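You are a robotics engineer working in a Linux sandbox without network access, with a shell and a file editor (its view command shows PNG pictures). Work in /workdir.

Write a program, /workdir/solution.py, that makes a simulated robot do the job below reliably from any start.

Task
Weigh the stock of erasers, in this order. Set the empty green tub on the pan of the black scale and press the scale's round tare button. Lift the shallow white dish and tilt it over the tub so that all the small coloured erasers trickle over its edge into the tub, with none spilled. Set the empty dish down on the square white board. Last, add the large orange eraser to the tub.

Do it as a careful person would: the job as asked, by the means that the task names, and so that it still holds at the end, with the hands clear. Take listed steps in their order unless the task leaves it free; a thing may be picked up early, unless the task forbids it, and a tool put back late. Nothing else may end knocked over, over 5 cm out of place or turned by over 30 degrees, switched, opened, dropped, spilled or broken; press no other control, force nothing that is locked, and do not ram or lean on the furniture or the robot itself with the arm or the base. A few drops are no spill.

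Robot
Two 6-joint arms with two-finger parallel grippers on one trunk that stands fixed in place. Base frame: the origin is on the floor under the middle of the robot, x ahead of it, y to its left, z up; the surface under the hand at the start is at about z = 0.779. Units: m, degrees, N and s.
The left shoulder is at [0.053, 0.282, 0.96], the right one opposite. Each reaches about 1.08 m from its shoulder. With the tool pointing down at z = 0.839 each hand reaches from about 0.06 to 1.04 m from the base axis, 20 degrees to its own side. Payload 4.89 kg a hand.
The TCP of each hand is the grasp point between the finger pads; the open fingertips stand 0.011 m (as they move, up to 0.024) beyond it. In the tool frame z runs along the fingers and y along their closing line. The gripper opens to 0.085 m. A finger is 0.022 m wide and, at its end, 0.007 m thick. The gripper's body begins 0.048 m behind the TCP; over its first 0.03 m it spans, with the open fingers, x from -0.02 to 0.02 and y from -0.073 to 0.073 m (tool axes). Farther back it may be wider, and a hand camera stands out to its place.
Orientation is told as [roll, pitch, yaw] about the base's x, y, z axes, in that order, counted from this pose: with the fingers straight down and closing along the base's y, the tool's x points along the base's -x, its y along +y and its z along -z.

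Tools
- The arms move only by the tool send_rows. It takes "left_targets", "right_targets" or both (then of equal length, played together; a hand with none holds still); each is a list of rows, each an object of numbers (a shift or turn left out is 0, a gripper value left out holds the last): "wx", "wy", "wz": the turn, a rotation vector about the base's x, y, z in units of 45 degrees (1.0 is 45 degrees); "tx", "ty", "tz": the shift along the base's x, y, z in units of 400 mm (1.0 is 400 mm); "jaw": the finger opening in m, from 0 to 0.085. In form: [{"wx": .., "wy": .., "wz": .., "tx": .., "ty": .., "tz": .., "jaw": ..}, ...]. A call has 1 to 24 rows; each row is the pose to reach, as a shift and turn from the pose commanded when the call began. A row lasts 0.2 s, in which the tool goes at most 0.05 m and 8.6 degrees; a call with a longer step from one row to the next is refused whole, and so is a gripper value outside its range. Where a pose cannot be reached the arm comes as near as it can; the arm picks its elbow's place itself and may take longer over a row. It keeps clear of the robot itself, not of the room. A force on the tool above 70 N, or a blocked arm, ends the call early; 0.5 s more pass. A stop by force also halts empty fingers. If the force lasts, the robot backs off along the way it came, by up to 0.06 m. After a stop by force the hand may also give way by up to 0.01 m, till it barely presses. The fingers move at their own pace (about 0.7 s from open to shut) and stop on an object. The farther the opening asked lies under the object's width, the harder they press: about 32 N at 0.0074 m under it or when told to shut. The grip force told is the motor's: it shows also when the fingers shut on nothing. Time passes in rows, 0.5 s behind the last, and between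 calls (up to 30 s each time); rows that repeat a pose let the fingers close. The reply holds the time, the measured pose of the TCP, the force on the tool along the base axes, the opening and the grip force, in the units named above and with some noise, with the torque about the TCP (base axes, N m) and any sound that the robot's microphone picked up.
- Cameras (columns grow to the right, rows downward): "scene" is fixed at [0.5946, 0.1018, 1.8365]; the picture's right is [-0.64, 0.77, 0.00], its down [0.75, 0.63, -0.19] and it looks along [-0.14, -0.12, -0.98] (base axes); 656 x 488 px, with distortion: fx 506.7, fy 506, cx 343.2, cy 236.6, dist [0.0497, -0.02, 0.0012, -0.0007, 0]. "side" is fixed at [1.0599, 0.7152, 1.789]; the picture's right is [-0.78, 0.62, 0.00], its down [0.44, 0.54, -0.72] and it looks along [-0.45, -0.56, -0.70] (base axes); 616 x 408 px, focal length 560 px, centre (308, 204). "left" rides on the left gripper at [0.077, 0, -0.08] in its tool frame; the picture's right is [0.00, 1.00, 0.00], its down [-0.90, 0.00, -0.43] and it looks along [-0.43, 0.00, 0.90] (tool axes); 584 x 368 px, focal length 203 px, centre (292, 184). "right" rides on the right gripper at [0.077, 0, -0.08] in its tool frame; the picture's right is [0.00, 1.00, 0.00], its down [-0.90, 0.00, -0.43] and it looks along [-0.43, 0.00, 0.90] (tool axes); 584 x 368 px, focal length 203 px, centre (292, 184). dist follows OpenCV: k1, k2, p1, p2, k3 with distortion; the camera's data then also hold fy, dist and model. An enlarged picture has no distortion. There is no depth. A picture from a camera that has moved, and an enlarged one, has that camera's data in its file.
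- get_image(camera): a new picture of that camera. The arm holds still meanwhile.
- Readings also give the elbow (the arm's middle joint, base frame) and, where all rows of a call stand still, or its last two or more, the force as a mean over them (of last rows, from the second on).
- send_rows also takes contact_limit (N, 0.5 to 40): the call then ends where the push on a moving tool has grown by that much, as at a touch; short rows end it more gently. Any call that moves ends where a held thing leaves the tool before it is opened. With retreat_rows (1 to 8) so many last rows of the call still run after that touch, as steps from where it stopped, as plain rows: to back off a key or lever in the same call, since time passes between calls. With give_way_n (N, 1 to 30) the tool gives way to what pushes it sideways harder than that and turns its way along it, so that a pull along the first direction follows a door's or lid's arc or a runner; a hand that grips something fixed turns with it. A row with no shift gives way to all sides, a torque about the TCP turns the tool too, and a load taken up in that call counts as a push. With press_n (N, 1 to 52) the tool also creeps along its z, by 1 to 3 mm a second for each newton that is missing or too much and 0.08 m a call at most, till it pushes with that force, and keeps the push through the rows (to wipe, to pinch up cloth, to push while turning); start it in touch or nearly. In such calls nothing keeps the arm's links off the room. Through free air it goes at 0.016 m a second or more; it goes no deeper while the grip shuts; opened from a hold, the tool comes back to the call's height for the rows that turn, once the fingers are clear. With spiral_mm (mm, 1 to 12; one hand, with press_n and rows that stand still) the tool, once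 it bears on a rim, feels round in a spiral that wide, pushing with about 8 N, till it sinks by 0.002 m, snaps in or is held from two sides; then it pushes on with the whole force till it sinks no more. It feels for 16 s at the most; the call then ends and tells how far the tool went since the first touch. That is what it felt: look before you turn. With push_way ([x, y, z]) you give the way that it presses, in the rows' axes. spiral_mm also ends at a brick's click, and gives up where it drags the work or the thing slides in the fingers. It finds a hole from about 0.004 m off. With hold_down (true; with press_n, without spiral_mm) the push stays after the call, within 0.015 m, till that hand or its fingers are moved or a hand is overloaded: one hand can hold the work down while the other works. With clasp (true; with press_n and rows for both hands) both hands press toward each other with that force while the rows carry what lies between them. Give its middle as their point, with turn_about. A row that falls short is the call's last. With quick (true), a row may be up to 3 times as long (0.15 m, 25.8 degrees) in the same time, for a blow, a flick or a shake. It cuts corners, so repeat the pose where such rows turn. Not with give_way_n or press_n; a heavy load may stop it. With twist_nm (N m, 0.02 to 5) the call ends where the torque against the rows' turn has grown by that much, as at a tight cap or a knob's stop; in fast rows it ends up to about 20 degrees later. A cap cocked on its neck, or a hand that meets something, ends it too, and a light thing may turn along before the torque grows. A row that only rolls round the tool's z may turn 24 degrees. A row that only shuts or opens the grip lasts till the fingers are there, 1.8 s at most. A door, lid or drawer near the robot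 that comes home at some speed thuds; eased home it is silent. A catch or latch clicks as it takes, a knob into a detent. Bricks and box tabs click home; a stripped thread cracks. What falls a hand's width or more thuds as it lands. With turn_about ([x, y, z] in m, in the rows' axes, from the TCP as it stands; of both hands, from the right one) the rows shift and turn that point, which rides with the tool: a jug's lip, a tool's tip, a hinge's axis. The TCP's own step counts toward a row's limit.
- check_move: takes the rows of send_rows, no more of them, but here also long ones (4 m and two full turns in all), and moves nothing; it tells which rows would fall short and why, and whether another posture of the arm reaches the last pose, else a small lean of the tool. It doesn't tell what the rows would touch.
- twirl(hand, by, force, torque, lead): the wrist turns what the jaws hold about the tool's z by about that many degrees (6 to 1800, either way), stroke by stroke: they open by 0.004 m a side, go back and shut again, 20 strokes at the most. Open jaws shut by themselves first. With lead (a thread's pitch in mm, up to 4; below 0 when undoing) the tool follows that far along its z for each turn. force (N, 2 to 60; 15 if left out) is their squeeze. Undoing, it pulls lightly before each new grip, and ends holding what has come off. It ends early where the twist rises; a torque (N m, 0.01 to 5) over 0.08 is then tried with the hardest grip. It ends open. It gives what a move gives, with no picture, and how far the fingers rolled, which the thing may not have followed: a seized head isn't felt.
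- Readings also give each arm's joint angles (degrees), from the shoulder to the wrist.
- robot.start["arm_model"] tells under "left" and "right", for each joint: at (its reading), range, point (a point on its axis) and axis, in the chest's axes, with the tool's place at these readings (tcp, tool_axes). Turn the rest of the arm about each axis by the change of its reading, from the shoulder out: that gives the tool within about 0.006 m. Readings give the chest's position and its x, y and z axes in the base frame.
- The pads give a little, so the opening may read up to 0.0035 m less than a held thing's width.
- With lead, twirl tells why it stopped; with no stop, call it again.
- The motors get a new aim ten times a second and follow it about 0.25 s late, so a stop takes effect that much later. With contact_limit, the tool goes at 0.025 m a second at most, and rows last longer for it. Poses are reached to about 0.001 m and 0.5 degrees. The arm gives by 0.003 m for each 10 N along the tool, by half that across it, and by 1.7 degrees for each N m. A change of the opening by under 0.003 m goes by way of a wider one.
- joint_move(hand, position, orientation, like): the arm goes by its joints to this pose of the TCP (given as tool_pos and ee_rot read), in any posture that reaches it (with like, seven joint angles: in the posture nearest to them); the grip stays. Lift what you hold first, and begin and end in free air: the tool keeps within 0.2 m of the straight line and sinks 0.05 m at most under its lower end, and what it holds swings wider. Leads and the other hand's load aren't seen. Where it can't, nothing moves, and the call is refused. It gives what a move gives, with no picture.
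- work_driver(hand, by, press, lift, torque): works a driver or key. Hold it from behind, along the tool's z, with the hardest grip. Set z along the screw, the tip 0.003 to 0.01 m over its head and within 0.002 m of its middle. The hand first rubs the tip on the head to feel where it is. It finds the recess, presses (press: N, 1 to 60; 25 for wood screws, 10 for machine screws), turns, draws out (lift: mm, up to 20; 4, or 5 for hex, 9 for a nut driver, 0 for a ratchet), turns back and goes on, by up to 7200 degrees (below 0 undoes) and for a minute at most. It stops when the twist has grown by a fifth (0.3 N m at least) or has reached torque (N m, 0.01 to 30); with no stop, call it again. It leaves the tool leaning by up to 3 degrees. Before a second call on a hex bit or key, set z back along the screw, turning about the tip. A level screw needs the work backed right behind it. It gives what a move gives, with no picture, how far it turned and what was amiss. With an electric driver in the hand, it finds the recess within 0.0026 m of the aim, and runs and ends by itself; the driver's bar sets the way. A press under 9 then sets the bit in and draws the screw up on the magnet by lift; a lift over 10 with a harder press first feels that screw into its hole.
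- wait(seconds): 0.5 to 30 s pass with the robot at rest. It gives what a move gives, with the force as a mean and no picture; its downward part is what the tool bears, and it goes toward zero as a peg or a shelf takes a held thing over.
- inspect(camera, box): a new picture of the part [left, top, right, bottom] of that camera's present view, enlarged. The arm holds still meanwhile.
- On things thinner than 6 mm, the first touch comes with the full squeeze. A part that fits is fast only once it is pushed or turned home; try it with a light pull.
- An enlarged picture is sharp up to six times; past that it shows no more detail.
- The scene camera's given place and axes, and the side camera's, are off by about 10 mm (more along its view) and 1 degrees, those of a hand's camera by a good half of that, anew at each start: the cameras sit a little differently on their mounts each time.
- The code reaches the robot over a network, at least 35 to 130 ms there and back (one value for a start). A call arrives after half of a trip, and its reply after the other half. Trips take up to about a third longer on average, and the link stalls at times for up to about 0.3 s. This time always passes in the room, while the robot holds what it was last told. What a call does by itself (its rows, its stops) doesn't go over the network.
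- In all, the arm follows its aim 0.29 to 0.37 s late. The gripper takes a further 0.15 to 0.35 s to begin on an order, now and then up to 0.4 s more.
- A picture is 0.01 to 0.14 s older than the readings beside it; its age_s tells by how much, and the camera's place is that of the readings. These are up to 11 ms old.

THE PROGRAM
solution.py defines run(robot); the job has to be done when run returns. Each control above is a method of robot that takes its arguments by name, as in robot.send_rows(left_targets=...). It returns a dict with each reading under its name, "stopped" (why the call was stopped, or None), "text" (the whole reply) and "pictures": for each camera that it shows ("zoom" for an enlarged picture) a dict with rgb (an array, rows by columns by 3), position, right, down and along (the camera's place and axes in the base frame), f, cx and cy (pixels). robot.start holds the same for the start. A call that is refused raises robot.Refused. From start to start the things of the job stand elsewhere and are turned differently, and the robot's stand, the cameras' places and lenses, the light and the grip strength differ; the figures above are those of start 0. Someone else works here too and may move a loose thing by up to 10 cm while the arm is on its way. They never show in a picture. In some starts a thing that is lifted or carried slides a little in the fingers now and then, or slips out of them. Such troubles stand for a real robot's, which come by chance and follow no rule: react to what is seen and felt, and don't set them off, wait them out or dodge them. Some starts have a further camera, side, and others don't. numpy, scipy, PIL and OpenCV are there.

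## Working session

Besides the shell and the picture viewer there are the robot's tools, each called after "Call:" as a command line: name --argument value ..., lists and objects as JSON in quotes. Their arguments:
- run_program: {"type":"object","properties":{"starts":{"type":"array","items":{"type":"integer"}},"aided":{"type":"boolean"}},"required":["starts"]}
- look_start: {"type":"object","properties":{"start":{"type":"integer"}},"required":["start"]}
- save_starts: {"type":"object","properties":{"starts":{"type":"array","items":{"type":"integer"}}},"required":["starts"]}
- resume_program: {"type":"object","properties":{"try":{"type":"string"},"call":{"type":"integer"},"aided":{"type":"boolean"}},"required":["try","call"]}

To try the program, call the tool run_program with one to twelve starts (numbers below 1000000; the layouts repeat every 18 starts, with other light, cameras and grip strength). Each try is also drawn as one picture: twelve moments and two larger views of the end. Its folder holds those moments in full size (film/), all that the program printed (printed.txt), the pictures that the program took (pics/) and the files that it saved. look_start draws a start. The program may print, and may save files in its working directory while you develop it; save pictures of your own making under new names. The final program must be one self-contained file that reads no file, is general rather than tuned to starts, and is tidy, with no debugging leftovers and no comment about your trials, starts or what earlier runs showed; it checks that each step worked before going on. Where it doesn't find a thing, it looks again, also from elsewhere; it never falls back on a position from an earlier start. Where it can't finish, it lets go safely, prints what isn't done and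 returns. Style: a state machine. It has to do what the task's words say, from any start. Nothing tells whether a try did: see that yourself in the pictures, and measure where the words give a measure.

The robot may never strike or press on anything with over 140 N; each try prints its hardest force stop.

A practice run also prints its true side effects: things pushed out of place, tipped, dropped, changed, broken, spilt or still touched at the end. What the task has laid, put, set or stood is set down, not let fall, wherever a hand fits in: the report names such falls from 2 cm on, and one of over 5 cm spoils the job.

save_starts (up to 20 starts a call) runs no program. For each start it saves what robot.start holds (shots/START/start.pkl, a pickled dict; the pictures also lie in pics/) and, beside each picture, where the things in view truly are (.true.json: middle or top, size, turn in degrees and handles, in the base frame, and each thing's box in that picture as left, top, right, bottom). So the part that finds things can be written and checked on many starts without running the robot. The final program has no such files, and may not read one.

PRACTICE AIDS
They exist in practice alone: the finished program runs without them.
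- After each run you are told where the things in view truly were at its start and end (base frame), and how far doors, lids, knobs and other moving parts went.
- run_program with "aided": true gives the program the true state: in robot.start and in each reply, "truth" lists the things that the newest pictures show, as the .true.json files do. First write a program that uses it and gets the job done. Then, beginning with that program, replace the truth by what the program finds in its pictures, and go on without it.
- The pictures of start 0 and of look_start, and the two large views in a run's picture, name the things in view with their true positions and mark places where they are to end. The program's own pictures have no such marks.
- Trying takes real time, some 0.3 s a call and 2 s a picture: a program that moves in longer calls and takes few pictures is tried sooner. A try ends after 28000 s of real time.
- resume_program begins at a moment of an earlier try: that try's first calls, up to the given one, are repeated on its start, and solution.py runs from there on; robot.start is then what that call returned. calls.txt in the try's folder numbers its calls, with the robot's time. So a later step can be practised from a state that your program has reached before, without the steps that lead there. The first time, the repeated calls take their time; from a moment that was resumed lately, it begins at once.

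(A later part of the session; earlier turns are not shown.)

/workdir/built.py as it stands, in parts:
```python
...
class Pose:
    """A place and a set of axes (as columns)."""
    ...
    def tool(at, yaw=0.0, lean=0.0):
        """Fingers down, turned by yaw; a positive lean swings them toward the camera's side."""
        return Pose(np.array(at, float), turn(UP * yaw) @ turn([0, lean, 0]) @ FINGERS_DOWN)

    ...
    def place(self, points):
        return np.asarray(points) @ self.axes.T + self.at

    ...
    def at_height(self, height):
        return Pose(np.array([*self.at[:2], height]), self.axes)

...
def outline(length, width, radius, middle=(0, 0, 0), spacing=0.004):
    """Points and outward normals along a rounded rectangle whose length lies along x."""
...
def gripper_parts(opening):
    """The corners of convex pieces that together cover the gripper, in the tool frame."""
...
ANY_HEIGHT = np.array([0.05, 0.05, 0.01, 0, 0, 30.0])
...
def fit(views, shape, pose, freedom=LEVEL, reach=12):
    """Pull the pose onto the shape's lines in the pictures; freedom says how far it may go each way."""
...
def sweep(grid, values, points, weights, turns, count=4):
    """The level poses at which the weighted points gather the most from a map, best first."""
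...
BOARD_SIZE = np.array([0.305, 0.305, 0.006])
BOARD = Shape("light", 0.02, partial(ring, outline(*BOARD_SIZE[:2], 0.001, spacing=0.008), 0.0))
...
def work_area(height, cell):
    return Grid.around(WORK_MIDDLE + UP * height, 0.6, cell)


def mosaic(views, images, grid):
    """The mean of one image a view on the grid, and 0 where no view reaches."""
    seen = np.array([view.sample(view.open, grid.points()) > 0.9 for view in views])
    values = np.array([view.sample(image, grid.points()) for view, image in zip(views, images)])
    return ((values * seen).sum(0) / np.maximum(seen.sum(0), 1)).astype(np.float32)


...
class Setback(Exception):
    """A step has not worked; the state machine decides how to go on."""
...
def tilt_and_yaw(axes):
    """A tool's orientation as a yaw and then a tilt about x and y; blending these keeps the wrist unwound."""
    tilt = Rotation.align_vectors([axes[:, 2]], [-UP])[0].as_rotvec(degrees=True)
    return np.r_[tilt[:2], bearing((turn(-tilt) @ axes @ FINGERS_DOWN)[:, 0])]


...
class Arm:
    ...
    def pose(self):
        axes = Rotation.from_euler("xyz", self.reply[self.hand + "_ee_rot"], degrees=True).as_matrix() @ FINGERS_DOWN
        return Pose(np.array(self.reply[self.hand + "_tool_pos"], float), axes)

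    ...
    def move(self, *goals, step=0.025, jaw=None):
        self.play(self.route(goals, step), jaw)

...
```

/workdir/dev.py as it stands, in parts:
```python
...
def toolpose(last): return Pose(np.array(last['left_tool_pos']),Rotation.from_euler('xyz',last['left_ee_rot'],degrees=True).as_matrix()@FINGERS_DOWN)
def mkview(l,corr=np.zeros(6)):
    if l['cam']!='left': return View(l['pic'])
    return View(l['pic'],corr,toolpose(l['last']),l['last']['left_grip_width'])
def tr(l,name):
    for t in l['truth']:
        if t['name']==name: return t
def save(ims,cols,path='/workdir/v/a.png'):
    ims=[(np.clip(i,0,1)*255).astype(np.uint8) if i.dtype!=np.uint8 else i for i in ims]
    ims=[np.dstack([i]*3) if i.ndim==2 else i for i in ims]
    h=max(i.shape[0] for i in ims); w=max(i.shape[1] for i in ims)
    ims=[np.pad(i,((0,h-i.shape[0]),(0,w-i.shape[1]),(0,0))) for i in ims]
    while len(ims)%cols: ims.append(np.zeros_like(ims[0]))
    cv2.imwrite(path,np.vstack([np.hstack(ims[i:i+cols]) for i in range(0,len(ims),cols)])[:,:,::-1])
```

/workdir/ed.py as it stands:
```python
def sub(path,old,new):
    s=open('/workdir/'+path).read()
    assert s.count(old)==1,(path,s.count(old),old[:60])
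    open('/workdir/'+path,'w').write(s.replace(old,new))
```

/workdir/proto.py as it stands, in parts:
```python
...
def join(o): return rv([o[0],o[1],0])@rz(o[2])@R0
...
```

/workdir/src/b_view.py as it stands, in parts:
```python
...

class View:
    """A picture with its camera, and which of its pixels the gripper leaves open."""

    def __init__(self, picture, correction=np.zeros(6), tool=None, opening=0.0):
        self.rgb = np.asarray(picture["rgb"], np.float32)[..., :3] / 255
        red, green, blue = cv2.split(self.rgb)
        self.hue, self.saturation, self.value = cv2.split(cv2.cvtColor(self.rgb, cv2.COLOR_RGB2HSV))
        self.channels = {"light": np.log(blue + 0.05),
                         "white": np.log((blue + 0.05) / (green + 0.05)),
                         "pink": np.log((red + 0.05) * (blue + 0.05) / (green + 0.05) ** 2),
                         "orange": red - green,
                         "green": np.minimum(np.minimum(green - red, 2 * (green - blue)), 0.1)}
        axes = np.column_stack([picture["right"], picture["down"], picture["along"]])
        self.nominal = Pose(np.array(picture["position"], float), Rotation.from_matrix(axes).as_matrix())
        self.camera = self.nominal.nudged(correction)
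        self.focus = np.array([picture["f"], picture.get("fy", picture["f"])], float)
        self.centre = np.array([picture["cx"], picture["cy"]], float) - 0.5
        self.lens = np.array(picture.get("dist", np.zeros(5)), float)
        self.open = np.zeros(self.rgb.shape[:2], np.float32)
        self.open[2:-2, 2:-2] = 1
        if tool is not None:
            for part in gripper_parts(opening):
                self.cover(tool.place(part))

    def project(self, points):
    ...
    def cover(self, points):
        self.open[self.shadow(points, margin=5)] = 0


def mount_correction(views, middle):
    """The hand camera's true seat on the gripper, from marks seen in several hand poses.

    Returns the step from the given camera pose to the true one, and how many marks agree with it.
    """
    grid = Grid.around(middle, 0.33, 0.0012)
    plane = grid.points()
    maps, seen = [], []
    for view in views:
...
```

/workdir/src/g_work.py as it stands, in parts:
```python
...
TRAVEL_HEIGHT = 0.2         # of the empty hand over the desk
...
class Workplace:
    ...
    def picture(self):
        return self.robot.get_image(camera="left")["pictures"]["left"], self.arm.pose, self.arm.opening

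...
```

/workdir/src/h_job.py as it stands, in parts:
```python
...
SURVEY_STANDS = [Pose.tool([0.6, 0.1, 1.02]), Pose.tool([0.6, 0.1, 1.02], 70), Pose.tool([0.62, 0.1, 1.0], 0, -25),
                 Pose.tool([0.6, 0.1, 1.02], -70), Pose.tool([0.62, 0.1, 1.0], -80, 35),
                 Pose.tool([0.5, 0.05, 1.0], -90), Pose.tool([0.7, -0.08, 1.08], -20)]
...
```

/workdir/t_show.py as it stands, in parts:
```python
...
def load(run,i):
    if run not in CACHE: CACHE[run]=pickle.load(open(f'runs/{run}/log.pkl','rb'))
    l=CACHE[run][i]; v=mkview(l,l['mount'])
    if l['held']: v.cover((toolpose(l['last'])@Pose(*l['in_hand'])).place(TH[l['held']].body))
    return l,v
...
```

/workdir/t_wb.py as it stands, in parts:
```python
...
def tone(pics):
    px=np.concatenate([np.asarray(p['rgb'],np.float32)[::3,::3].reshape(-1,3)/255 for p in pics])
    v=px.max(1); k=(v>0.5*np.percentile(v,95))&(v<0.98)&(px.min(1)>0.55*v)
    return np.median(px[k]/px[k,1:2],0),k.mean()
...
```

```bash
cd /workdir && cat src/e_plan.py src/f_arm.py src/g_work.py
```

```text
# ---------------------------------------------------------------- grips and the room they need

@dataclass(frozen=True, eq=False)
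class Grip:
    hand: Pose          # the tool in the thing's frame
    hover: Pose         # where it waits before, with the thing in plain view
    opening: float      # the fingers' gap on the way in
    squeeze: float      # the gap asked for while holding
    width: float        # the gap that shows that the thing is held
    cost: float


def tub_grips():
    """Pinch the middle of one wall, slanted as the wall is."""
    for quarter, side, (lean, cost) in product(range(4), (-90, 90), ((-25, 0), (-5, 2))):
        out = heading(90 * quarter)
        upright = Pose.tool(out * (TUB_SIZE[quarter % 2] / 2 - 0.0015) - UP * 0.006, 90 * quarter + side, lean)
        hand = Pose(upright.at, turn(np.cross(UP, out) * 5.5) @ upright.axes)
        yield Grip(hand, hand + UP * 0.075, 0.04, 0.0, 0.003, cost)


def dish_grips():
    """Span the dish from its rear end with a low hand, so that it can pour over its front end."""
    for lean, cost in ((55, 0), (40, 2)):
        hand = Pose.tool([-0.025, 0, -0.001], 180, lean)
        yield Grip(hand, hand + [-0.03, 0, 0.04], 0.085, 0.06, DISH_SIZE[1], cost)


def eraser_grips():
    """Span the eraser across or along, with the fingertips just off the desk."""
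    for quarter, lean in product(range(4), (-20, -5, 10)):
        width, slant = ERASER_SIZE[1 - quarter % 2], np.radians(lean)
        height = fingertip(width) * np.cos(slant) + 0.011 * abs(np.sin(slant)) + 0.0025 - ERASER_SIZE[2]
        hand = Pose.tool(heading(90 * quarter) * 0.012 * np.sin(slant) + UP * height, 90 * quarter, lean)
        yield Grip(hand, hand + UP * 0.085, width + 0.018, 0.0, width, 2 * (quarter % 2) + (lean + 20) / 30)


@dataclass(frozen=True, eq=False)
class Thing:
    name: str
    size: np.ndarray
    body: np.ndarray
    shape: Shape
    grips: tuple
    ends_alike: bool
    shyness: float      # what it costs a grip to come close to other things


THE_TUB = Thing("tub", TUB_SIZE, TUB_BODY, TUB, tuple(tub_grips()), True, 10)
THE_DISH = Thing("dish", DISH_SIZE, DISH_BODY, DISH, tuple(dish_grips()), True, 0)
THE_ERASER = Thing("large eraser", ERASER_SIZE, ERASER_BODY, SLEEVE, tuple(eraser_grips()), False, 10)


class Clutter:
    """The space just over the desk that no picture has yet shown to be empty."""

    def __init__(self, views, desk, scale):
        self.plane = work_area(desk, 0.005)
        patches, _ = ndimage.label(mosaic(views, [view.pale() for view in views], self.plane) > 0.7)
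        largest = np.uint8(patches == np.argmax(np.bincount(patches.ravel())[1:]) + 1)
        self.desk_top = cv2.fillConvexPoly(np.float32(largest), cv2.convexHull(cv2.findNonZero(largest)), 1)
        self.points = np.concatenate([self.plane.points() + UP * rise for rise in np.arange(0.005, 0.09, 0.005)])
        self.scale = inside(scale, SCALE_SIZE, self.points) & (self.points[..., 2] < scale.at[2] + 0.002)
        self.unknown = ~inside(scale, SCALE_SIZE, self.points, margin=0.01)
        for view in views:
            self.carve(view)

    def carve(self, view):
        """A line of sight is free if it ends on the pale desk, or passes its edge and meets nothing coloured."""
        eye = view.camera.at
        ends = eye + (self.points - eye) * (self.plane.corner[2] - eye[2]) / (self.points[..., 2:] - eye[2])
        pale, colourless = (view.sample(cv2.erode(mask, None), self.points) for mask in (view.pale(), view.colourless()))
        self.unknown &= np.where(self.plane.read(self.desk_top, ends, 0) > 0.5, pale, colourless) < 0.5

    def around(self, thing, pose, others):
        """A search tree of all that may stand near the thing, with the other things' points."""
        taken = (self.unknown | self.scale) & ~inside(pose, thing.size, self.points, margin=0.012)
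        taken &= np.linalg.norm(self.points - pose.at, axis=-1) < 0.25
        return cKDTree(np.concatenate([self.points[taken], *others]))


def crowding(obstacles, hand, opening):
    """0 for a hand with room all round, 1 for one that touches, and more the deeper it is in the obstacles."""
    room = 0.015
    gaps = np.minimum(obstacles.query(hand.place(hand_points(opening)), distance_upper_bound=room)[0], room)
    return (1 - gaps.min() / room) ** 2 + np.sqrt((gaps < 0.004).mean() * 10)


def pouring(tub, tilt):
    """The dish tilted with its front edge just over the near half of the tub."""
    lip = [-0.03, 0, 0.008 + DISH_SIZE[2] * max(0.0, np.cos(np.radians(tilt)))]
    return tub.nudged([*lip, 0, tilt, 0]).nudged([-DISH_SIZE[0] / 2, 0, 0, 0, 0, 0])


def dish_spots(view, board, shoulder):
    """Poses for the dish on the bare part of the board, those with room and near its middle first."""
    grid = Grid.around([0, 0, 0], BOARD_SIZE[0] / 2, 0.002)
    pale, white = (view.sample(image, board.place(grid.points())) for image in (view.pale(), view.channels["white"]))
    bare = (pale > 0.5) & (white > np.percentile(white, 65) - 0.14)
    room = ndimage.distance_transform_edt(np.pad(bare, 1))[1:-1, 1:-1] * grid.cell
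    footprint = np.concatenate([outline(0.1 * share, 0.095 * share, 0.012 * share, spacing=0.01)[0]
                                for share in (1, 0.7, 0.4, 0.1)])
    spots = []
    for middle, swing in product(board.place(grid.points()[::5, ::5].reshape(-1, 3)), (85, 65, 45)):
        spot = Pose.level(middle + UP * DISH_SIZE[2], bearing(middle - shoulder) + swing)
        gap = grid.read(room, board.inverse().place(spot.place(footprint)), 0).min()
        away = 0.3 * np.linalg.norm(middle - board.at) + 0.05 * np.linalg.norm(middle - shoulder)
        if gap > 0.004:
            spots.append((away + 0.0001 * abs(swing - 65) - min(gap, 0.01), spot))
    return [spot for _, spot in sorted(spots, key=lambda entry: entry[0])]


# ---------------------------------------------------------------- the arm

class Setback(Exception):
    """A step has not worked; the state machine decides how to go on."""


class Dropped(Setback):
    """The fingers do not hold what they should."""


def tilt_and_yaw(axes):
    """A tool's orientation as a yaw and then a tilt about x and y; blending these keeps the wrist unwound."""
    tilt = Rotation.align_vectors([axes[:, 2]], [-UP])[0].as_rotvec(degrees=True)
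    return np.r_[tilt[:2], bearing((turn(-tilt) @ axes @ FINGERS_DOWN)[:, 0])]


def line(start, end, step, swing=7.0):
    """Poses from start to end, at most step metres and swing degrees apart."""
    first, last = tilt_and_yaw(start.axes), tilt_and_yaw(end.axes)
    count = int(np.ceil(max(np.linalg.norm(end.at - start.at) / step, np.linalg.norm(last - first) / swing, 1)))
    angles = np.linspace(first, last, count + 1)[1:]
    places = np.linspace(start.at, end.at, count + 1)[1:]
    return [Pose(at, turn([x, y, 0]) @ turn(UP * yaw) @ FINGERS_DOWN) for at, (x, y, yaw) in zip(places, angles)]


class Arm:
    def __init__(self, robot, hand):
        self.robot, self.hand, self.reply = robot, hand, robot.start
        self.shoulder = np.add(robot.start["arm_model"][hand]["point"][0], robot.start["chest position"])

    @property
    def pose(self):
        axes = Rotation.from_euler("xyz", self.reply[self.hand + "_ee_rot"], degrees=True).as_matrix() @ FINGERS_DOWN
        return Pose(np.array(self.reply[self.hand + "_tool_pos"], float), axes)

    @property
    def opening(self):
        return self.reply[self.hand + "_grip_width"]

    def targets(self, start, poses, jaw=None):
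        steps = [np.r_[(pose.at - start.at) / 0.4, turn_between(start.axes, pose.axes) / 45] for pose in poses]
        rows = [dict(zip(("tx", "ty", "tz", "wx", "wy", "wz"), step.tolist())) for step in steps]
        return {self.hand + "_targets": rows if jaw is None else [dict(row, jaw=float(jaw)) for row in rows]}

    def play(self, poses, jaw=None, contact_limit=None):
        """Run through the poses and come to rest; tells whether a touch ended the move early."""
        poses = [self.pose, *poses, poses[-1], poses[-1]]
        options = {"contact_limit": contact_limit} if contact_limit else {}
        for first in range(0, len(poses) - 1, 24):
            self.reply = self.robot.send_rows(**self.targets(poses[first], poses[first + 1:first + 25], jaw), **options)
            stopped = self.reply["stopped"]
            if stopped and "left the tool" in stopped:
                raise Dropped("it slipped out of the fingers")
            if stopped and not contact_limit:
                raise Setback("the arm was stopped: " + stopped)
            if stopped:
                return True
        if not close_to(self.pose, poses[-1], 0.008, 4):
            raise Setback("the arm fell short of its aim")
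        return False

    def route(self, goals, step, swing=7.0):
        return [pose for start, end in zip([self.pose, *goals], goals) for pose in line(start, end, step, swing)]

    def move(self, *goals, step=0.025, jaw=None):
        self.play(self.route(goals, step), jaw)

    def feel(self, goal, step=0.0015, force=3):
        """Creep toward the goal; tells whether something was touched on the way."""
        return self.play(self.route([goal], step), contact_limit=force)

    def set_jaw(self, opening):
        self.play([self.pose], jaw=opening)

    def reaches(self, goals):
        check = self.robot.check_move(**self.targets(self.pose, self.route(goals, 0.3, 60)))
        return "every row is in reach" in check["text"]


# ---------------------------------------------------------------- seeing and handling things

ROUGH_DESK_HEIGHT = 0.77
TRAVEL_HEIGHT = 0.2         # of the empty hand over the desk
CARRY_HEIGHT = 0.021        # of a held thing over the place where it stands
WIDE_OPEN = 0.085
SEARCH_STANDS = [Pose.tool([x, y, 1.08], yaw) for x, y, yaw in
                 ((0.8, 0.2, 0), (0.55, 0.2, -45), (0.55, -0.1, -45), (0.75, -0.1, 0))]


class Workplace:
    """What is known of the desk, and the skills that the steps of the job share."""

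    def __init__(self, robot):
        self.robot, self.arm = robot, Arm(robot, "left")
        self.mount = np.zeros(6)
        self.desk = ROUGH_DESK_HEIGHT
        self.scale = self.board = self.clutter = None
        self.places = {}            # where each loose thing was last seen at rest
        self.failures = Counter()   # how often each grip has met something on its way
        self.dish_is_full = True
        self.held = self.grip = self.in_hand = None

    def picture(self):
        return self.robot.get_image(camera="left")["pictures"]["left"], self.arm.pose, self.arm.opening

    def look(self):
        picture, tool, opening = self.picture()
        view = View(picture, self.mount, tool, opening)
        if self.held is None:
            self.clutter.carve(view)
        return view

    def way_to(self, goal):
        """Up, over everything on the desk, and down to the goal."""
        clear = self.desk + TRAVEL_HEIGHT
        return [pose.at_height(max(pose.height, clear)) for pose in (self.arm.pose, goal)] + [goal]

    def travel(self, goal, jaw=WIDE_OPEN):
        if close_to(goal, self.arm.pose, 0.045, 15):
            self.arm.move(goal, jaw=jaw)
            return
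        rise, *onward = self.way_to(goal)
        if rise.height > self.arm.pose.height + 0.003:
            self.arm.move(rise)
        self.arm.move(*onward, step=0.035, jaw=jaw)

    def visit(self, stands):
        """A view from each of the stands that is within reach."""
        for stand in stands:
            if self.arm.reaches(self.way_to(stand)):
                self.travel(stand)
                yield self.look()

    def stands_over(self, point, height=TRAVEL_HEIGHT):
        """Hand poses from which the camera looks down on the point, from three sides."""
        outward = bearing(point - self.arm.shoulder)
        lean, beyond = (-15, -0.02) if np.linalg.norm((point - self.arm.shoulder)[:2]) > 0.8 else (0, 0.04)
        return [Pose.tool(point + heading(yaw) * beyond, yaw, lean).at_height(self.desk + height)
                for yaw in (outward, outward - 50, outward + 50)]

    def floor_under(self, point):
        for pose, size in ((self.scale, SCALE_SIZE), (self.board, BOARD_SIZE)):
            if inside(pose, size, point):
                return pose.height
        return self.desk

    def spot(self, thing, view):
        """The thing's pose at rest, if this view shows it."""
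        known = self.places.get(thing)
        floor = self.desk if known is None else known.height - thing.size[2]
        if thing is THE_TUB:
            pose = find_tub(view, self.scale.height)
        elif thing is THE_ERASER:
            pose = find_eraser(view, self.desk) or find_eraser(view, self.scale.height)
        else:
            pose = find_full_dish(view, floor) if self.dish_is_full else find_dish(view, floor, known.at)
        if pose is None:
            return None
        eye, rest = view.camera.at, self.floor_under(pose.at) + thing.size[2]
        if abs(pose.height - rest) < 0.012 or thing is THE_ERASER:
            pose = Pose(eye + (pose.at - eye) * (rest - eye[2]) / (pose.height - eye[2]), pose.axes)
            pose = fit([view], thing.shape, pose, LEVEL, reach=3).pose
        self.places[thing] = pose.facing(known.yaw) if known and thing.ends_alike else pose
        return self.places[thing]

    def search(self, thing):
        """Look for the thing from over its last place, then from all round the desk; returns the view that shows it."""
        over = self.stands_over(self.places[thing].at) if thing in self.places else []
        for view in self.visit(over + SEARCH_STANDS):
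            if self.spot(thing, view):
                return view
        raise Setback(f"the {thing.name} is nowhere to be seen")

    def locate(self, thing):
        """The thing's pose, as seen from here or else from elsewhere."""
        if not self.spot(thing, self.look()):
            self.search(thing)
        return self.places[thing]

    def choose_grip(self, thing, pose):
        """The grip within reach that twists the wrist least and keeps best clear of what stands round the thing."""
        others = [place.place(np.concatenate([other.body * [1, 1, share] for share in (0.3, 0.6, 1)]))
                  for other, place in self.places.items() if other is not thing]
        obstacles = self.clutter.around(thing, pose, others)

        def cost(grip):
            hand = pose @ grip.hand
            twist = wrap(tilt_and_yaw(hand.axes)[2] - bearing(pose.at - self.arm.shoulder))
            kin = [other for other in thing.grips if close_to(other.hand, grip.hand, 0.02, 45)]
            blame = self.failures[grip] + sum(self.failures[other] for other in kin)
            return grip.cost + (twist / 45) ** 2 + 3 * blame + thing.shyness * crowding(obstacles, hand, grip.opening)

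        for grip in sorted(thing.grips, key=cost):
            if self.arm.reaches(self.way_to(pose @ grip.hover) + [pose @ grip.hand]):
                return grip
        raise Setback(f"the {thing.name} is out of reach")

    def line_up(self, thing):
        """Hover over the thing till it stays where it was seen; returns the grip to take it with."""
        pose = self.places.get(thing) or self.locate(thing)
        for _ in range(5):
            grip = self.choose_grip(thing, pose)
            self.travel(pose @ grip.hover, grip.opening)
            planned, pose = pose, self.locate(thing)
            if close_to(pose, planned, 0.008, 8):
                return grip
        raise Setback(f"the {thing.name} does not stay where it was seen")

    def take(self, thing):
        """Grip the thing, lift it a little and see how it sits."""
        grip = self.line_up(thing)
        hand, hover = self.places[thing] @ grip.hand, self.places[thing] @ grip.hover
        self.travel(hand.at_height(hover.height), grip.opening)
        if self.arm.feel(hand, step=0.004, force=4) and self.arm.pose.height > hand.height + 0.004:
            self.failures[grip] += 1
            raise Setback(f"the fingers met something on the way down to the {thing.name}")
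        self.held, self.grip, self.in_hand = thing, grip, grip.hand.inverse()
        self.arm.set_jaw(grip.squeeze)
        self.check_width()
        self.arm.move(self.arm.pose + UP * CARRY_HEIGHT, step=0.008)
        self.gauge()

    def check_width(self):
        if abs(self.arm.opening - self.grip.width) > max(0.0017, self.grip.width / 12):
            raise Dropped(f"the fingers are {self.arm.opening:.4f} apart, so the {self.held.name} is not held right")

    def gauge(self):
        """Measure how the held thing sits between the fingers; returns the view, with the thing covered."""
        view = self.look()
        self.check_width()
        closing = np.abs(self.grip.hand.axes[:, 1])
        freedom = np.r_[0.01 - 0.009 * closing, 0.5 + 8 * closing]
        slides = product((0, -0.01, 0.01), (0,), (0, -0.01, 0.01), (0,), (0, -12, 12), (0,))
        guesses = [self.arm.pose.nudged(slide) @ self.in_hand for slide in slides]
        pose = (best_fit([view], self.held.shape, guesses[:1], freedom, reach=8, seen=0.3, agree=0.93)
                or best_fit([view], self.held.shape, guesses, freedom, reach=10, seen=0.3, agree=0.85))
        if pose is not None:
            self.in_hand = self.arm.pose.inverse() @ pose
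        view.cover(self.held_pose.place(self.held.body))
        return view

    def follow_tub(self, view):
        """Update the tub's place from a view that shows only part of it; tells whether it was seen."""
        tub = self.places[THE_TUB]
        guesses = [tub + [x, y, 0] for x, y in product(np.arange(-0.09, 0.1, 0.03), repeat=2)]
        pose = (best_fit([view], TUB, [tub], SLIGHTLY, reach=8, seen=0.15, agree=0.8)
                or best_fit([view], TUB, guesses, np.maximum(LEVEL, SLIGHTLY), reach=30, seen=0.3, agree=0.85))
        if pose is not None and not close_to(pose, tub, 0.007, 5):
            self.places[THE_TUB] = pose.at_height(tub.height).facing(tub.yaw)
        return pose is not None

    @property
    def held_pose(self):
        return self.arm.pose @ self.in_hand

    def hand_for(self, pose):
        return pose @ self.in_hand.inverse()

    def carry(self, *poses, step=0.02):
        self.arm.move(*[self.hand_for(pose) for pose in poses], step=step)

    def easy_turn(self, goal):
        """The goal, or the goal turned end for end, whichever twists the wrist less."""
        def twist(pose):
            yaw = tilt_and_yaw(self.hand_for(pose).axes)[2]
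            return abs(yaw - tilt_and_yaw(self.arm.pose.axes)[2]) + 2 * abs(yaw + 15)
        return min(goal, Pose.level(goal.at, goal.yaw + 180), key=twist)

    def set_down(self, goal):
        """Carry the held thing over the goal, lower it till it is felt to stand, and let go."""
        over = goal + UP * CARRY_HEIGHT
        height = max(self.held_pose.height, over.height)
        self.carry(self.held_pose.at_height(height), over.at_height(height), over)
        self.gauge()
        self.carry(goal + UP * 0.01, step=0.008)
        if not self.arm.feel(self.hand_for(goal + UP * -0.015)):
            raise Setback(f"nothing is felt under the {self.held.name}")
        self.let_go(self.grip.opening)

    def let_go(self, opening):
        """Open the fingers and draw them up and clear."""
        thing, self.held = self.held, None
        rest = self.floor_under(self.held_pose.at) + thing.size[2]
        self.places[thing] = Pose.level(self.held_pose.at, self.held_pose.yaw).at_height(rest)
        self.arm.set_jaw(opening)
        self.arm.move(self.arm.pose + UP * 0.075, step=0.015)
```

```bash
cd /workdir && cat src/h_job.py; cat dev_tail.py; cat dev.py; cat t_wb.py; cat lg.sh build.sh
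```

```text
# ---------------------------------------------------------------- the job

class State(Enum):
    SURVEY = auto()
    PLACE_TUB = auto()
    TARE = auto()
    TAKE_DISH = auto()
    POUR = auto()
    RETURN_DISH = auto()
    PUT_DISH = auto()
    CHECK_TUB = auto()
    ADD_ERASER = auto()
    CHECK_DISH = auto()
    DONE = auto()


class Step(Enum):
    TUB = "set the tub on the scale"
    TARE = "tare the scale"
    POUR = "pour the small erasers into the tub"
    DISH = "set the dish on the board"
    ERASER = "add the large eraser"


AFTER_SETBACK = {State.POUR: State.TAKE_DISH, State.RETURN_DISH: State.TAKE_DISH, State.PUT_DISH: State.TAKE_DISH,
                 State.ADD_ERASER: State.CHECK_TUB}
MOST_VISITS = 8
SURVEY_STANDS = [Pose.tool([0.6, 0.1, 1.02]), Pose.tool([0.6, 0.1, 1.02], 70), Pose.tool([0.62, 0.1, 1.0], 0, -25),
                 Pose.tool([0.6, 0.1, 1.02], -70), Pose.tool([0.62, 0.1, 1.0], -80, 35),
                 Pose.tool([0.5, 0.05, 1.0], -90), Pose.tool([0.7, -0.08, 1.08], -20)]
PARKING_WAY = [Pose.tool([0.35, -0.55, 1.2]), Pose.tool([0.3, -0.7, 1.2])]
PAN_TOLERANCE = 0.018
ZERO_TEXT_WIDTH = 0.036     # a wider text on the display has more than one digit
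LARGE_ERASER_AREA = 0.0008  # more orange than the small orange eraser can show


class Job(Workplace):
    """One method for each state; it returns the next state or raises a Setback."""

    def __init__(self, robot):
        super().__init__(robot)
        self.visits = Counter()
        self.done = set()
        self.spots = []         # for the empty dish
        self.colours = set()    # of the small erasers

    @property
    def pan(self):
        """The tub's pose in the middle of the pan: lengthwise across the arm's reach, as the dish will pour."""
        middle = self.scale.place(PAN_MIDDLE)
        return Pose.level(middle + UP * TUB_SIZE[2], bearing(middle - self.arm.shoulder) + 97)

    def tub_is_on_pan(self):
        tub = self.places[THE_TUB].facing(self.pan.yaw)
        return close_to(tub, self.pan, PAN_TOLERANCE, 12 if self.dish_is_full else 90)

    def dish_is_on_board(self):
        return inside(self.board, BOARD_SIZE, self.places[THE_DISH].place(DISH_BODY)).all()

    def survey(self):
        """Calibrate the hand camera and find everything, from other stands each time."""
        if self.clutter is None and self.visits[State.SURVEY] == 1:
            Arm(self.robot, "right").move(*PARKING_WAY, step=0.04)
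        shift = np.array([0.05, -0.06, 0.03]) * wrap(self.visits[State.SURVEY] - 1, 3)
        shots = []
        for stand in SURVEY_STANDS:
            self.travel(stand + shift)
            shots.append(self.picture())
        self.mount, marks = mount_correction([View(picture, np.zeros(6), *hand) for picture, *hand in shots],
                                             SURVEY_STANDS[0].at_height(self.desk + 0.01).at + shift * [1, 1, 0])
        if not marks:
            raise Setback("the hand camera can't be calibrated")
        views = [View(picture, self.mount, *hand) for picture, *hand in shots]
        scale = find_scale(views, self.desk + SCALE_SIZE[2] / 2)
        board = scale and find_board(views, scale.height - SCALE_SIZE[2])
        if board is None:
            raise Setback("the scale or the board is not to be seen")
        self.scale, self.board, self.desk = scale, board, scale.height - SCALE_SIZE[2]
        self.clutter = Clutter(views, self.desk, scale)
        for thing in (THE_TUB, THE_DISH, THE_ERASER):
            any(self.spot(thing, view) for view in reversed(views))
        return State.PLACE_TUB

    def place_tub(self):
        self.done -= {Step.TUB, Step.TARE} if self.dish_is_full else {Step.TUB}
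        self.take(THE_TUB)
        if np.linalg.norm(self.held_pose.at - self.pan.at) > 0.15:
            over_board = Pose.level(self.board.at + UP * (TUB_SIZE[2] + CARRY_HEIGHT), self.held_pose.yaw)
            self.carry(self.held_pose.at_height(over_board.height), over_board)
        self.set_down(self.easy_turn(self.pan))
        self.locate(THE_TUB)
        if not self.tub_is_on_pan():
            raise Setback("the tub does not stand in the middle of the pan")
        self.done.add(Step.TUB)
        return State.TARE if self.dish_is_full else State.CHECK_TUB

    def over_button(self, rise):
        return Pose.tool(self.scale.place(BUTTON_TOP) + UP * (fingertip(0) + rise), wrap(self.scale.yaw, 180))

    def press_button(self):
        """Press till the button bottoms out, which also tells the scale's exact height; tells whether it clicked."""
        self.travel(self.over_button(0.085), jaw=0.0)
        if self.arm.feel(self.over_button(0.008), step=0.005):
            raise Setback("something is in the way of the tare button")
        touched = self.arm.feel(self.over_button(-0.008), force=4 + self.visits[State.TARE])
        clicked = "click" in self.arm.reply["text"]
        if touched and clicked:
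            self.scale = self.scale.at_height(self.arm.pose.height - fingertip(0) - BUTTON_PRESSED)
            self.desk = self.scale.height - SCALE_SIZE[2]
        self.arm.move(self.over_button(0.085))
        return clicked

    def tare(self):
        self.travel(self.over_button(0.085), jaw=0.0)
        view = self.look()
        if not self.follow_tub(view):
            self.search(THE_TUB)
        if not self.tub_is_on_pan():
            return State.PLACE_TUB
        view.cover(self.places[THE_TUB].place(TUB_BODY))
        scale = best_fit([view], SCALE, [self.scale], LEVEL, reach=5, seen=0.3, agree=0.5)
        if scale is None or not close_to(scale, self.scale, 0.012, 6):
            return State.SURVEY
        self.scale = fit([view], DISPLAY, self.scale, np.array([0.01, 0.01, 0, 0, 0, 0]), reach=4).pose
        clicked = self.press_button()
        width = display_text_width(self.look(), self.scale)
        self.search(THE_TUB)
        if not self.tub_is_on_pan():
            return State.PLACE_TUB
        if not (clicked if width is None else width < ZERO_TEXT_WIDTH):
            raise Setback("the scale does not show zero")
        self.done.add(Step.TARE)
        return State.TAKE_DISH

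    def take_dish(self):
        if not self.spots:
            views = self.visit(self.stands_over(self.board.at, height=0.28))
            self.spots = next(filter(None, (dish_spots(view, self.board, self.arm.shoulder) for view in views)), [])
        if not self.spots:
            raise Setback("there is no room for the dish on the board")
        dish = self.places.get(THE_DISH) or self.locate(THE_DISH)
        self.places[THE_DISH] = dish.facing(bearing(dish.at - self.arm.shoulder) + 110)
        self.take(THE_DISH)
        return State.POUR if self.dish_is_full else State.PUT_DISH

    def tilt_dish(self, tub, start, end, step):
        tilts = np.linspace(start, end, int(np.ceil(abs(end - start) / step)) + 1)
        hands = [self.hand_for(pouring(tub, tilt)) for tilt in tilts]
        self.arm.play(self.arm.route(hands[:1], 0.01) + hands[1:])

    def erasers_in_dish(self, view):
        within = view.shadow(self.held_pose.place(DISH_RIM[0] * 0.94))
        return {name for name, colour in SMALL_ERASER_COLOURS.items() if (view.tinted(*colour) & within).sum() > 80}

    def pour(self):
        """Tilt the dish by stages, and past the point where the erasers slide only if dish and tub sit right."""
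        self.colours |= self.erasers_in_dish(self.look())
        tilt, tub = 0, self.places[THE_TUB].facing(self.pan.yaw)
        self.places[THE_TUB] = tub
        self.carry(self.held_pose.at_height(pouring(tub, 0).height + 0.005), step=0.012)
        self.carry(pouring(tub, 0))
        for goal in (0, 36, 72):
            self.tilt_dish(tub, tilt, goal, 5)
            tilt, view = goal, self.gauge()
            secure = close_to(self.in_hand, self.grip.hand.inverse(), 0.014, 14)
            if not (secure and self.follow_tub(view) and close_to(self.places[THE_TUB], tub, 0.012, 8)):
                self.tilt_dish(tub, tilt, 0, 6)
                return State.RETURN_DISH
        for goal in (88, 102, 120, 130):
            self.tilt_dish(tub, tilt, goal, 2)
            tilt, view = goal, self.gauge()
            if tilt > 110 and not self.erasers_in_dish(view):
                self.dish_is_full = False
                break
        self.tilt_dish(tub, tilt, 0, 6)
        return State.POUR if self.dish_is_full else State.PUT_DISH

    def return_dish(self):
        self.set_down(self.places[THE_DISH])
        self.locate(THE_DISH)
        self.search(THE_TUB)
        return State.TAKE_DISH if self.tub_is_on_pan() else State.PLACE_TUB

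    def put_dish(self):
        within_reach = (spot for spot in self.spots[:200:4]
                        if self.arm.reaches([self.hand_for(spot + UP * rise) for rise in (0.08, -0.015)]))
        spot = next(within_reach, None)
        if spot is None:
            raise Setback("no bare part of the board is within reach")
        self.set_down(spot)
        self.locate(THE_DISH)
        if not self.dish_is_on_board():
            raise Setback("the dish does not stand wholly on the board")
        self.done.add(Step.DISH)
        return State.CHECK_TUB

    def check_tub(self):
        """See that the tub is on the pan and what lies in it."""
        first = self.search(THE_TUB)
        if not self.tub_is_on_pan():
            return State.PLACE_TUB
        tub, seen = self.places[THE_TUB], set()
        for view in chain([first], self.visit(self.stands_over(tub.at)[1:])):
            seen |= {name for name, colour in SMALL_ERASER_COLOURS.items() if colour_area(view, tub, colour) > 0.00006}
            if seen >= self.colours:
                self.done.add(Step.POUR)
            if self.visits[State.ADD_ERASER] and colour_area(view, tub, ANY_ORANGE) > LARGE_ERASER_AREA:
                self.done.add(Step.ERASER)
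            if Step.POUR in self.done and (Step.ERASER in self.done or not self.visits[State.ADD_ERASER]):
                break
        return State.CHECK_DISH if Step.ERASER in self.done else State.ADD_ERASER

    def in_tub(self, rise):
        """The held eraser over the tub's floor, turned so that the fingers open along the tub."""
        tub = self.places[THE_TUB]
        yaw = tub.yaw + (90 if self.grip.width < ERASER_SIZE[0] else 0)
        return self.easy_turn(Pose.level(tub.at + UP * (rise + ERASER_SIZE[2] - TUB_SIZE[2]), yaw))

    def add_eraser(self):
        self.search(THE_ERASER)
        self.take(THE_ERASER)
        clear = TUB_SIZE[2] + 0.025
        self.carry(self.held_pose.at_height(self.in_tub(clear).height), step=0.015)
        for _ in range(4):
            planned = self.in_tub(clear)
            self.carry(planned)
            if not self.follow_tub(self.gauge()):
                raise Setback("the tub is not under the hand")
            if close_to(self.in_tub(clear), planned, 0.008, 8):
                break
        self.carry(self.in_tub(clear - 0.015))
        goal = self.in_tub(0.013)
        if self.arm.feel(self.hand_for(goal), step=0.0025) and self.held_pose.height > goal.height + 0.018:
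            self.arm.move(self.arm.pose.at_height(self.hand_for(planned).height))
            raise Setback("the hand does not fit into the tub")
        self.let_go(self.grip.width + 0.009)
        return State.CHECK_TUB

    def check_dish(self):
        self.search(THE_DISH)
        if self.dish_is_on_board():
            return State.DONE
        self.done.discard(Step.DISH)
        return State.TAKE_DISH

    def put_back(self):
        self.set_down(self.places[self.held])

    def put_down_here(self):
        rest = self.floor_under(self.held_pose.at) + self.held.size[2]
        self.arm.feel(self.arm.pose + UP * (rest - 0.01 - self.held_pose.height), step=0.003)
        self.let_go(self.grip.opening)

    def free_hand(self, setback):
        """Put what the hand still holds back where it was taken, or failing that down where it is."""
        for way in (self.put_back, self.put_down_here, None):
            try:
                if self.held is None:
                    self.arm.move(self.way_to(self.arm.pose)[0])
                elif way is None or isinstance(setback, Dropped):
                    self.let_go(self.grip.opening)
                else:
                    way()
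                return
            except (Setback, self.robot.Refused) as further:
                setback = further

    def work(self):
        state = State.SURVEY
        while state is not State.DONE and self.visits[state] < MOST_VISITS:
            self.visits[state] += 1
            try:
                state = getattr(self, state.name.lower())()
            except (Setback, self.robot.Refused) as setback:
                print(f"{state.name}: {setback}")
                self.free_hand(setback)
                state = AFTER_SETBACK.get(state, state)
        self.free_hand(None)
        missing = [step.value for step in Step if step not in self.done]
        print("Not done: " + "; ".join(missing) if missing else "Done.")


def run(robot):
    Job(robot).work()


# ---- development logging
import pickle as _pk, traceback as _tb, time as _tm
_LOG, _TXT, _JOB = [], [], [None]
def _say(*a):
    j = _JOB[0]
    _TXT.append("%6.1f " % (j.arm.reply.get("clock", 0) if j else 0) + " ".join(str(x) for x in a))
def _p(p):
    return None if p is None else "%s y%.0f t%.0f" % (np.round(p.at, 4).tolist(), p.yaw, p.tilt)
class _Robot:
    def __init__(s, r): s._r = r
    def __getattr__(s, n):
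        a = getattr(s._r, n)
        if n not in ("get_image", "send_rows", "check_move", "inspect"): return a
        def call(**k):
            r = a(**k); j = _JOB[0]
            if n == "get_image":
                _LOG.append(dict(tag=j.tag, cam=k["camera"], pic=r["pictures"][k["camera"]], truth=r.get("truth", []), mount=j.mount, held=j.held and j.held.name, in_hand=j.held and (j.in_hand.at, j.in_hand.axes),
                                 last={x: v for x, v in j.arm.reply.items() if x not in ("pictures", "truth", "text", "arm_model")}))
                _say("   pic", len(_LOG) - 1, *["%s %s y%s t%s;" % (t["name"][-6:], t.get("centre"), t.get("yaw"), t.get("tilt")) for t in r.get("truth", []) if t["name"] in ("small parts tub", "eraser dish", "eraser")])
            elif n == "send_rows":
                heard = [l for l in r["text"].split("\n") if "heard" in l]
                if r["stopped"] or heard: _say("   stop", (r["stopped"] or "")[:70], heard, r["left_tool_pos"], r["left_force"])
            elif "every row" not in r["text"]: _say("   check", r["text"][:160].replace("\n", " "))
            return r
        return call
def _wrap(name, show):
    f = getattr(Job, name)
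    def g(self, *a, **k):
        if show is None: self.tag = name; _say("==", name)
        r = f(self, *a, **k)
        if show is not None: _say("  ", name, show(self, r, *a))
        return r
    setattr(Job, name, g)
for _s in State:
    if hasattr(Job, _s.name.lower()): _wrap(_s.name.lower(), None)
_wrap("spot", lambda s, r, t, v: (t.name, _p(r)))
_wrap("choose_grip", lambda s, r, t, p: (t.name, t.grips.index(r), np.round(tilt_and_yaw((p @ r.hand).axes)).tolist()))
_wrap("gauge", lambda s, r: (_p(s.held_pose), "slide", np.round((s.in_hand.at - s.grip.hand.inverse().at) * 1000).tolist(), np.round(turn_between(s.grip.hand.inverse().axes, s.in_hand.axes)).tolist(), s.arm.opening))
_wrap("follow_tub", lambda s, r, v: (r, _p(s.places[THE_TUB])))
_wrap("erasers_in_dish", lambda s, r, v: sorted(r))
_wrap("free_hand", lambda s, r, e: (repr(e),))
_ca = colour_area
def colour_area(v, t, c):
    r = _ca(v, t, c); _say("   area", c[0], round(r * 1e6)); return r
_dtw = display_text_width
def display_text_width(*a):
    r = _dtw(*a); _say("   display", r); return r
_mc = mount_correction
def mount_correction(*a):
    r = _mc(*a); _say("   mount", np.round(r[0], 4).tolist(), r[1]); return r
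def run(robot):
    j = _JOB[0] = Job(_Robot(robot)); j.tag = ""
    try:
        j.work()
    except Exception:
        _say(_tb.format_exc()); print(_tb.format_exc()[-600:])
    finally:
        _say("scale", _p(j.scale), "board", _p(j.board), "visits", {k.name: v for k, v in j.visits.items() if v > 1})
        _pk.dump(_LOG, open("log.pkl", "wb")); open("log.txt", "w").write("\n".join(_TXT) + "\n")
import glob,pickle,numpy as np,cv2,sys,types,time
np.set_printoptions(precision=4,suppress=True,linewidth=200)
src=''.join(open(f).read() for f in sorted(glob.glob('/workdir/src/*.py')))
S=types.ModuleType('S'); sys.modules['S']=S; exec(compile(src,'/workdir/built.py','exec'),S.__dict__); open('/workdir/built.py','w').write(src)
from S import *
def toolpose(last): return Pose(np.array(last['left_tool_pos']),Rotation.from_euler('xyz',last['left_ee_rot'],degrees=True).as_matrix()@FINGERS_DOWN)
def mkview(l,corr=np.zeros(6)):
    if l['cam']!='left': return View(l['pic'])
    return View(l['pic'],corr,toolpose(l['last']),l['last']['left_grip_width'])
def tr(l,name):
    for t in l['truth']:
        if t['name']==name: return t
def save(ims,cols,path='/workdir/v/a.png'):
    ims=[(np.clip(i,0,1)*255).astype(np.uint8) if i.dtype!=np.uint8 else i for i in ims]
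    ims=[np.dstack([i]*3) if i.ndim==2 else i for i in ims]
    h=max(i.shape[0] for i in ims); w=max(i.shape[1] for i in ims)
    ims=[np.pad(i,((0,h-i.shape[0]),(0,w-i.shape[1]),(0,0))) for i in ims]
    while len(ims)%cols: ims.append(np.zeros_like(ims[0]))
    cv2.imwrite(path,np.vstack([np.hstack(ims[i:i+cols]) for i in range(0,len(ims),cols)])[:,:,::-1])
from dev import *
def tone(pics):
    px=np.concatenate([np.asarray(p['rgb'],np.float32)[::3,::3].reshape(-1,3)/255 for p in pics])
    v=px.max(1); k=(v>0.5*np.percentile(v,95))&(v<0.98)&(px.min(1)>0.55*v)
    return np.median(px[k]/px[k,1:2],0),k.mean()
for r in sorted(glob.glob('runs/00[789]*')):
    L=pickle.load(open(r+'/log.pkl','rb')); print(r[5:],*tone([l['pic'] for l in L[:7]]), 'clip %.2f'%np.mean([(l['pic']['rgb'].max(2)>252).mean() for l in L[:7]]))
L=pickle.load(open('runs/009_start25/log.pkl','rb')); mount=L[8]['mount']; views=[mkview(l,mount) for l in L[:7]]
grid = work_area(0.76 + 0.02, 0.004)
pale = mosaic(views, [view.pale() for view in views], grid)
tint = mosaic(views, [view.channels["pink"] * view.pale() for view in views], grid) / np.maximum(pale, 0.01)
dark = mosaic(views, [np.float32(view.value < 0.4 * np.percentile(view.value, 95)) for view in views], grid)
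white = pale * np.clip((tint - np.percentile(tint[pale > 0.9], [15, 90]).mean()) / 0.02, -1, 1) - dark
rgb=np.dstack([mosaic(views,[v.rgb[...,k].copy() for v in views],grid) for k in range(3)])
m=fit(views,BOARD,Pose.level([0.661,-0.151,0.785],1),ANY_HEIGHT,5); print(m)
save([cv2.resize(x[60:240,30:230],None,fx=2.2,fy=2.2) for x in (rgb,pale,white/2+0.5)],3)
#!/bin/bash
# compact log: lg.sh RUN [from] [to]
sed -n "${2:-1},${3:-9999}p" runs/$1/log.txt | sed -e 's/stopped in row \([0-9]*\) (left hand): the force on the tool changed by as muc/touch/' -e "s/['(),]//g" -e 's/ts tub/T/; s/r dish/D/; s/ eraser \[/ E [/' -e 's/  */ /g' | cut -c1-170
#!/bin/bash
cd /workdir; cat src/*.py > solution.py; [ "$1" = final ] || cat dev_tail.py >> solution.py; python -c "import solution" && wc -l solution.py
```

```bash
cd /workdir && cat > e2.py <<'EOF'
from ed import sub
sub('src/b_view.py', '''class View:
    """A picture with its camera, and which of its pixels the gripper leaves open."""

    def __init__(self, picture, correction=np.zeros(6), tool=None, opening=0.0):
        self.rgb = np.asarray(picture["rgb"], np.float32)[..., :3] / 255
''', '''class View:
    """A picture with its camera, and which of its pixels the gripper leaves open."""

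    def __init__(self, picture, tool, opening, correction=np.zeros(6), gains=np.ones(3)):
        self.rgb = np.minimum(picture["rgb"] * gains / 255, 1).astype(np.float32)
''')
sub('src/b_view.py', '''        if tool is not None:
            for part in gripper_parts(opening):
                self.cover(tool.place(part))
''', '''        for part in gripper_parts(opening):
            self.cover(tool.place(part))
''')
sub('src/b_view.py', '''def mount_correction(views, middle):''', '''def white_balance(views):
    """The gains for red, green and blue that give the pale things of the room their usual tone."""
    usual = np.array([1.075, 1.0, 0.835])
    pale = np.concatenate([view.rgb[(view.open > 0) & (view.saturation < 0.45) & (view.value < 0.98)
                                    & (view.value > 0.5 * np.percentile(view.value, 95))] for view in views])
    gains = usual / np.median(pale / pale[:, 1:2], 0)
    return gains / gains.min()


def mount_correction(views, middle):''')
sub('src/g_work.py', '''        self.mount = np.zeros(6)
''', '''        self.mount, self.gains = np.zeros(6), np.ones(3)
''')
sub('src/g_work.py', '''        picture, tool, opening = self.picture()
        view = View(picture, self.mount, tool, opening)
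''', '''        view = View(*self.picture(), self.mount, self.gains)
''')
sub('src/g_work.py', '''    def way_to(self, goal):
        """Up, over everything on the desk, and down to the goal."""
        clear = self.desk + TRAVEL_HEIGHT
        return [pose.at_height(max(pose.height, clear)) for pose in (self.arm.pose, goal)] + [goal]
''', '''    def raised(self, hand):
        """The hand lifted over everything on the desk, and set upright there if it leans far."""
        *tilt, yaw = tilt_and_yaw(hand.axes)
        lifted = hand.at_height(max(hand.height, self.desk + TRAVEL_HEIGHT))
        return lifted if np.hypot(*tilt) < 38 else Pose.tool(lifted.at, yaw)

    def way_to(self, goal):
        return [self.raised(self.arm.pose), self.raised(goal), goal]
''')
sub('src/h_job.py', '''        self.mount, marks = mount_correction([View(picture, np.zeros(6), *hand) for picture, *hand in shots],
                                             SURVEY_STANDS[0].at_height(self.desk + 0.01).at + shift * [1, 1, 0])
        if not marks:
            raise Setback("the hand camera can't be calibrated")
        views = [View(picture, self.mount, *hand) for picture, *hand in shots]
''', '''        views = [View(*shot) for shot in shots]
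        self.gains = white_balance(views)
        self.mount, marks = mount_correction(views, (SURVEY_STANDS[0] + shift).at_height(self.desk + 0.01).at)
        if not marks:
            raise Setback("the hand camera can't be calibrated")
        views = [View(*shot, self.mount, self.gains) for shot in shots]
''')
sub('src/h_job.py', '''self.arm.move(self.way_to(self.arm.pose)[0])''', '''self.arm.move(self.raised(self.arm.pose))''')
sub('dev.py', '''def mkview(l,corr=np.zeros(6)):
    if l['cam']!='left': return View(l['pic'])
    return View(l['pic'],corr,toolpose(l['last']),l['last']['left_grip_width'])''', '''def mkview(l,corr=None,gains=None):
    return View(l['pic'],toolpose(l['last']),l['last']['left_grip_width'],l['mount'] if corr is None else corr,l.get('gains',np.ones(3)) if gains is None else gains)
def survey_views(r):
    L=pickle.load(open(r+'/log.pkl','rb')); raw=[mkview(l,np.zeros(6),np.ones(3)) for l in L[:7]]
    g=white_balance(raw); m=L[7]['mount'] if len(L)>7 else mount_correction(raw,np.array([0.6,0.1,0.78]))[0]
    return L,[mkview(l,m,g) for l in L[:7]],m,g''')
sub('dev_tail.py', 'mount=j.mount, ', 'mount=j.mount, gains=j.gains, ')
EOF
python e2.py; ls runs; python - <<'EOF'
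import pickle
L=pickle.load(open('/workdir/runs/009_start25/log.pkl','rb'))
print(L[0]['pic']['rgb'].shape, L[0]['pic']['rgb'].dtype, type(L[0]['pic']['rgb']), [ (t['name']) for t in L[0]['truth']])
print([t for t in L[0]['truth'] if 'board' in t['name']])
EOF
```

```text
002_start3
003_start3
004_start0
004_start1
004_start10
004_start14
004_start15
004_start5
006_start0
006_start14
007_start14
008_start14
008_start15
008_start16
008_start3
008_start4
008_start5
009_start16
009_start19
009_start20
009_start24
009_start25
009_start26
009_start27
009_start28
(368, 584, 3) uint8 <class 'numpy.ndarray'> ['small parts tub', 'kitchen scale pan', 'kitchen scale tare button', 'eraser dish', 'small block eraser', 'small block eraser', 'small block eraser', 'small block eraser', 'square work board', 'eraser', 'unsharpened pencil', 'kitchen scale', 'unsharpened pencil', 'unsharpened pencil', 'unsharpened pencil', 'unsharpened pencil']
[{'name': 'square work board', 'centre': [0.661, -0.151, 0.782], 'size': [0.305, 0.305, 0.006], 'yaw': -89.0, 'tilt': 0, 'foot_top_z': [0.779, 0.785]}]
```

```bash
cd /workdir && cat > t_board.py <<'EOF'
from dev import *
def guesses_edge(views,desk):
    grid = work_area(desk + 0.02, 0.004)
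    steps = [np.clip(cv2.GaussianBlur(view.channels["light"], (0, 0), 1) - cv2.GaussianBlur(view.channels["light"], (0, 0), 4), -0.02, 0.02) for view in views]
    m = mosaic(views, steps, grid)
    border, body = (outline(*BOARD_SIZE[:2] + grow, 0.001)[0] for grow in (0.012, -0.012))
    weights = np.r_[-np.ones(len(border)), np.ones(len(body))]
    return sweep(grid, m, np.r_[border, body], weights, range(0, 90, 2), count=4), m
ims=[]
for r in sorted(glob.glob('runs/0*[789]_*')+glob.glob('runs/01*')):
    if len(sys.argv)>1 and not any(a in r for a in sys.argv[1:]): continue
    L,views,m,g=survey_views(r)
    t=[tr(l,'square work board') for l in L if tr(l,'square work board')]
    t=t[0]['centre'] if t else [np.nan]*3
    G,M=guesses_edge(views,0.76)
    F=[fit(views,BOARD,x,ANY_HEIGHT,5) for x in G]
    print(r[5:],np.round(g,2),' | '.join('%.0f %.2f %.2f'%(np.linalg.norm((f.pose.at-t)[:2])*1000,f.seen,f.agree) for f in F), 'z %.4f'%F[0].pose.height)
    ims.append(cv2.resize(M[60:240,30:230]*25+0.5,None,fx=1.5,fy=1.5))
save(ims[:12],4)
EOF
python t_board.py
```

```text
007_start14 [1.02 1.   1.  ] 1 0.80 0.87 | 35 0.82 0.61 | 307 0.66 0.66 | 22 0.79 0.65 z 0.7867
008_start14 [1.02 1.   1.  ] 1 0.80 0.86 | 35 0.83 0.61 | 23 0.79 0.66 | 307 0.66 0.65 z 0.7865
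008_start15 [1.   1.   1.01] 1 0.68 0.90 | 23 0.66 0.73 | 47 0.72 0.60 | 307 0.70 0.59 z 0.7857
008_start16 [1.02 1.01 1.  ] 0 0.62 0.86 | 45 0.64 0.65 | 23 0.59 0.63 | 70 0.54 0.71 z 0.7841
008_start3 [1.03 1.03 1.  ] 0 0.63 0.87 | 44 0.64 0.62 | 69 0.57 0.74 | 22 0.62 0.63 z 0.7852
008_start4 [1.   1.02 1.  ] 1 0.66 0.86 | 45 0.69 0.61 | 69 0.62 0.74 | 46 0.63 0.70 z 0.7856
008_start5 [1.   1.   1.01] 0 0.72 0.86 | 39 0.74 0.59 | 306 0.68 0.63 | 24 0.70 0.72 z 0.7866
009_start16 [1.02 1.01 1.  ] 0 0.61 0.86 | 45 0.64 0.65 | 23 0.59 0.64 | 70 0.54 0.70 z 0.7840
009_start19 [1.   1.03 1.06] 2 0.63 0.88 | 22 0.61 0.67 | 46 0.65 0.62 | 69 0.55 0.73 z 0.7845
009_start20 [1.   1.06 1.13] 2 0.65 0.89 | 46 0.66 0.61 | 21 0.63 0.66 | 68 0.61 0.73 z 0.7853
009_start24 [1.   1.03 1.08] 1 0.66 0.84 | 43 0.67 0.59 | 42 0.65 0.64 | 306 0.65 0.60 z 0.7852
009_start25 [1.   1.07 1.15] 2 0.64 0.93 | 22 0.62 0.68 | 47 0.66 0.61 | 68 0.58 0.72 z 0.7864
009_start26 [1.07 1.02 1.  ] 2 0.65 0.86 | 44 0.67 0.62 | 22 0.65 0.67 | 69 0.62 0.72 z 0.7841
009_start27 [1.   1.03 1.06] 1 0.65 0.89 | 69 0.61 0.73 | 21 0.64 0.65 | 45 0.67 0.62 z 0.7851
009_start28 [1.   1.03 1.06] 1 0.72 0.87 | 37 0.73 0.60 | 307 0.68 0.61 | 70 0.65 0.75 z 0.7848
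```

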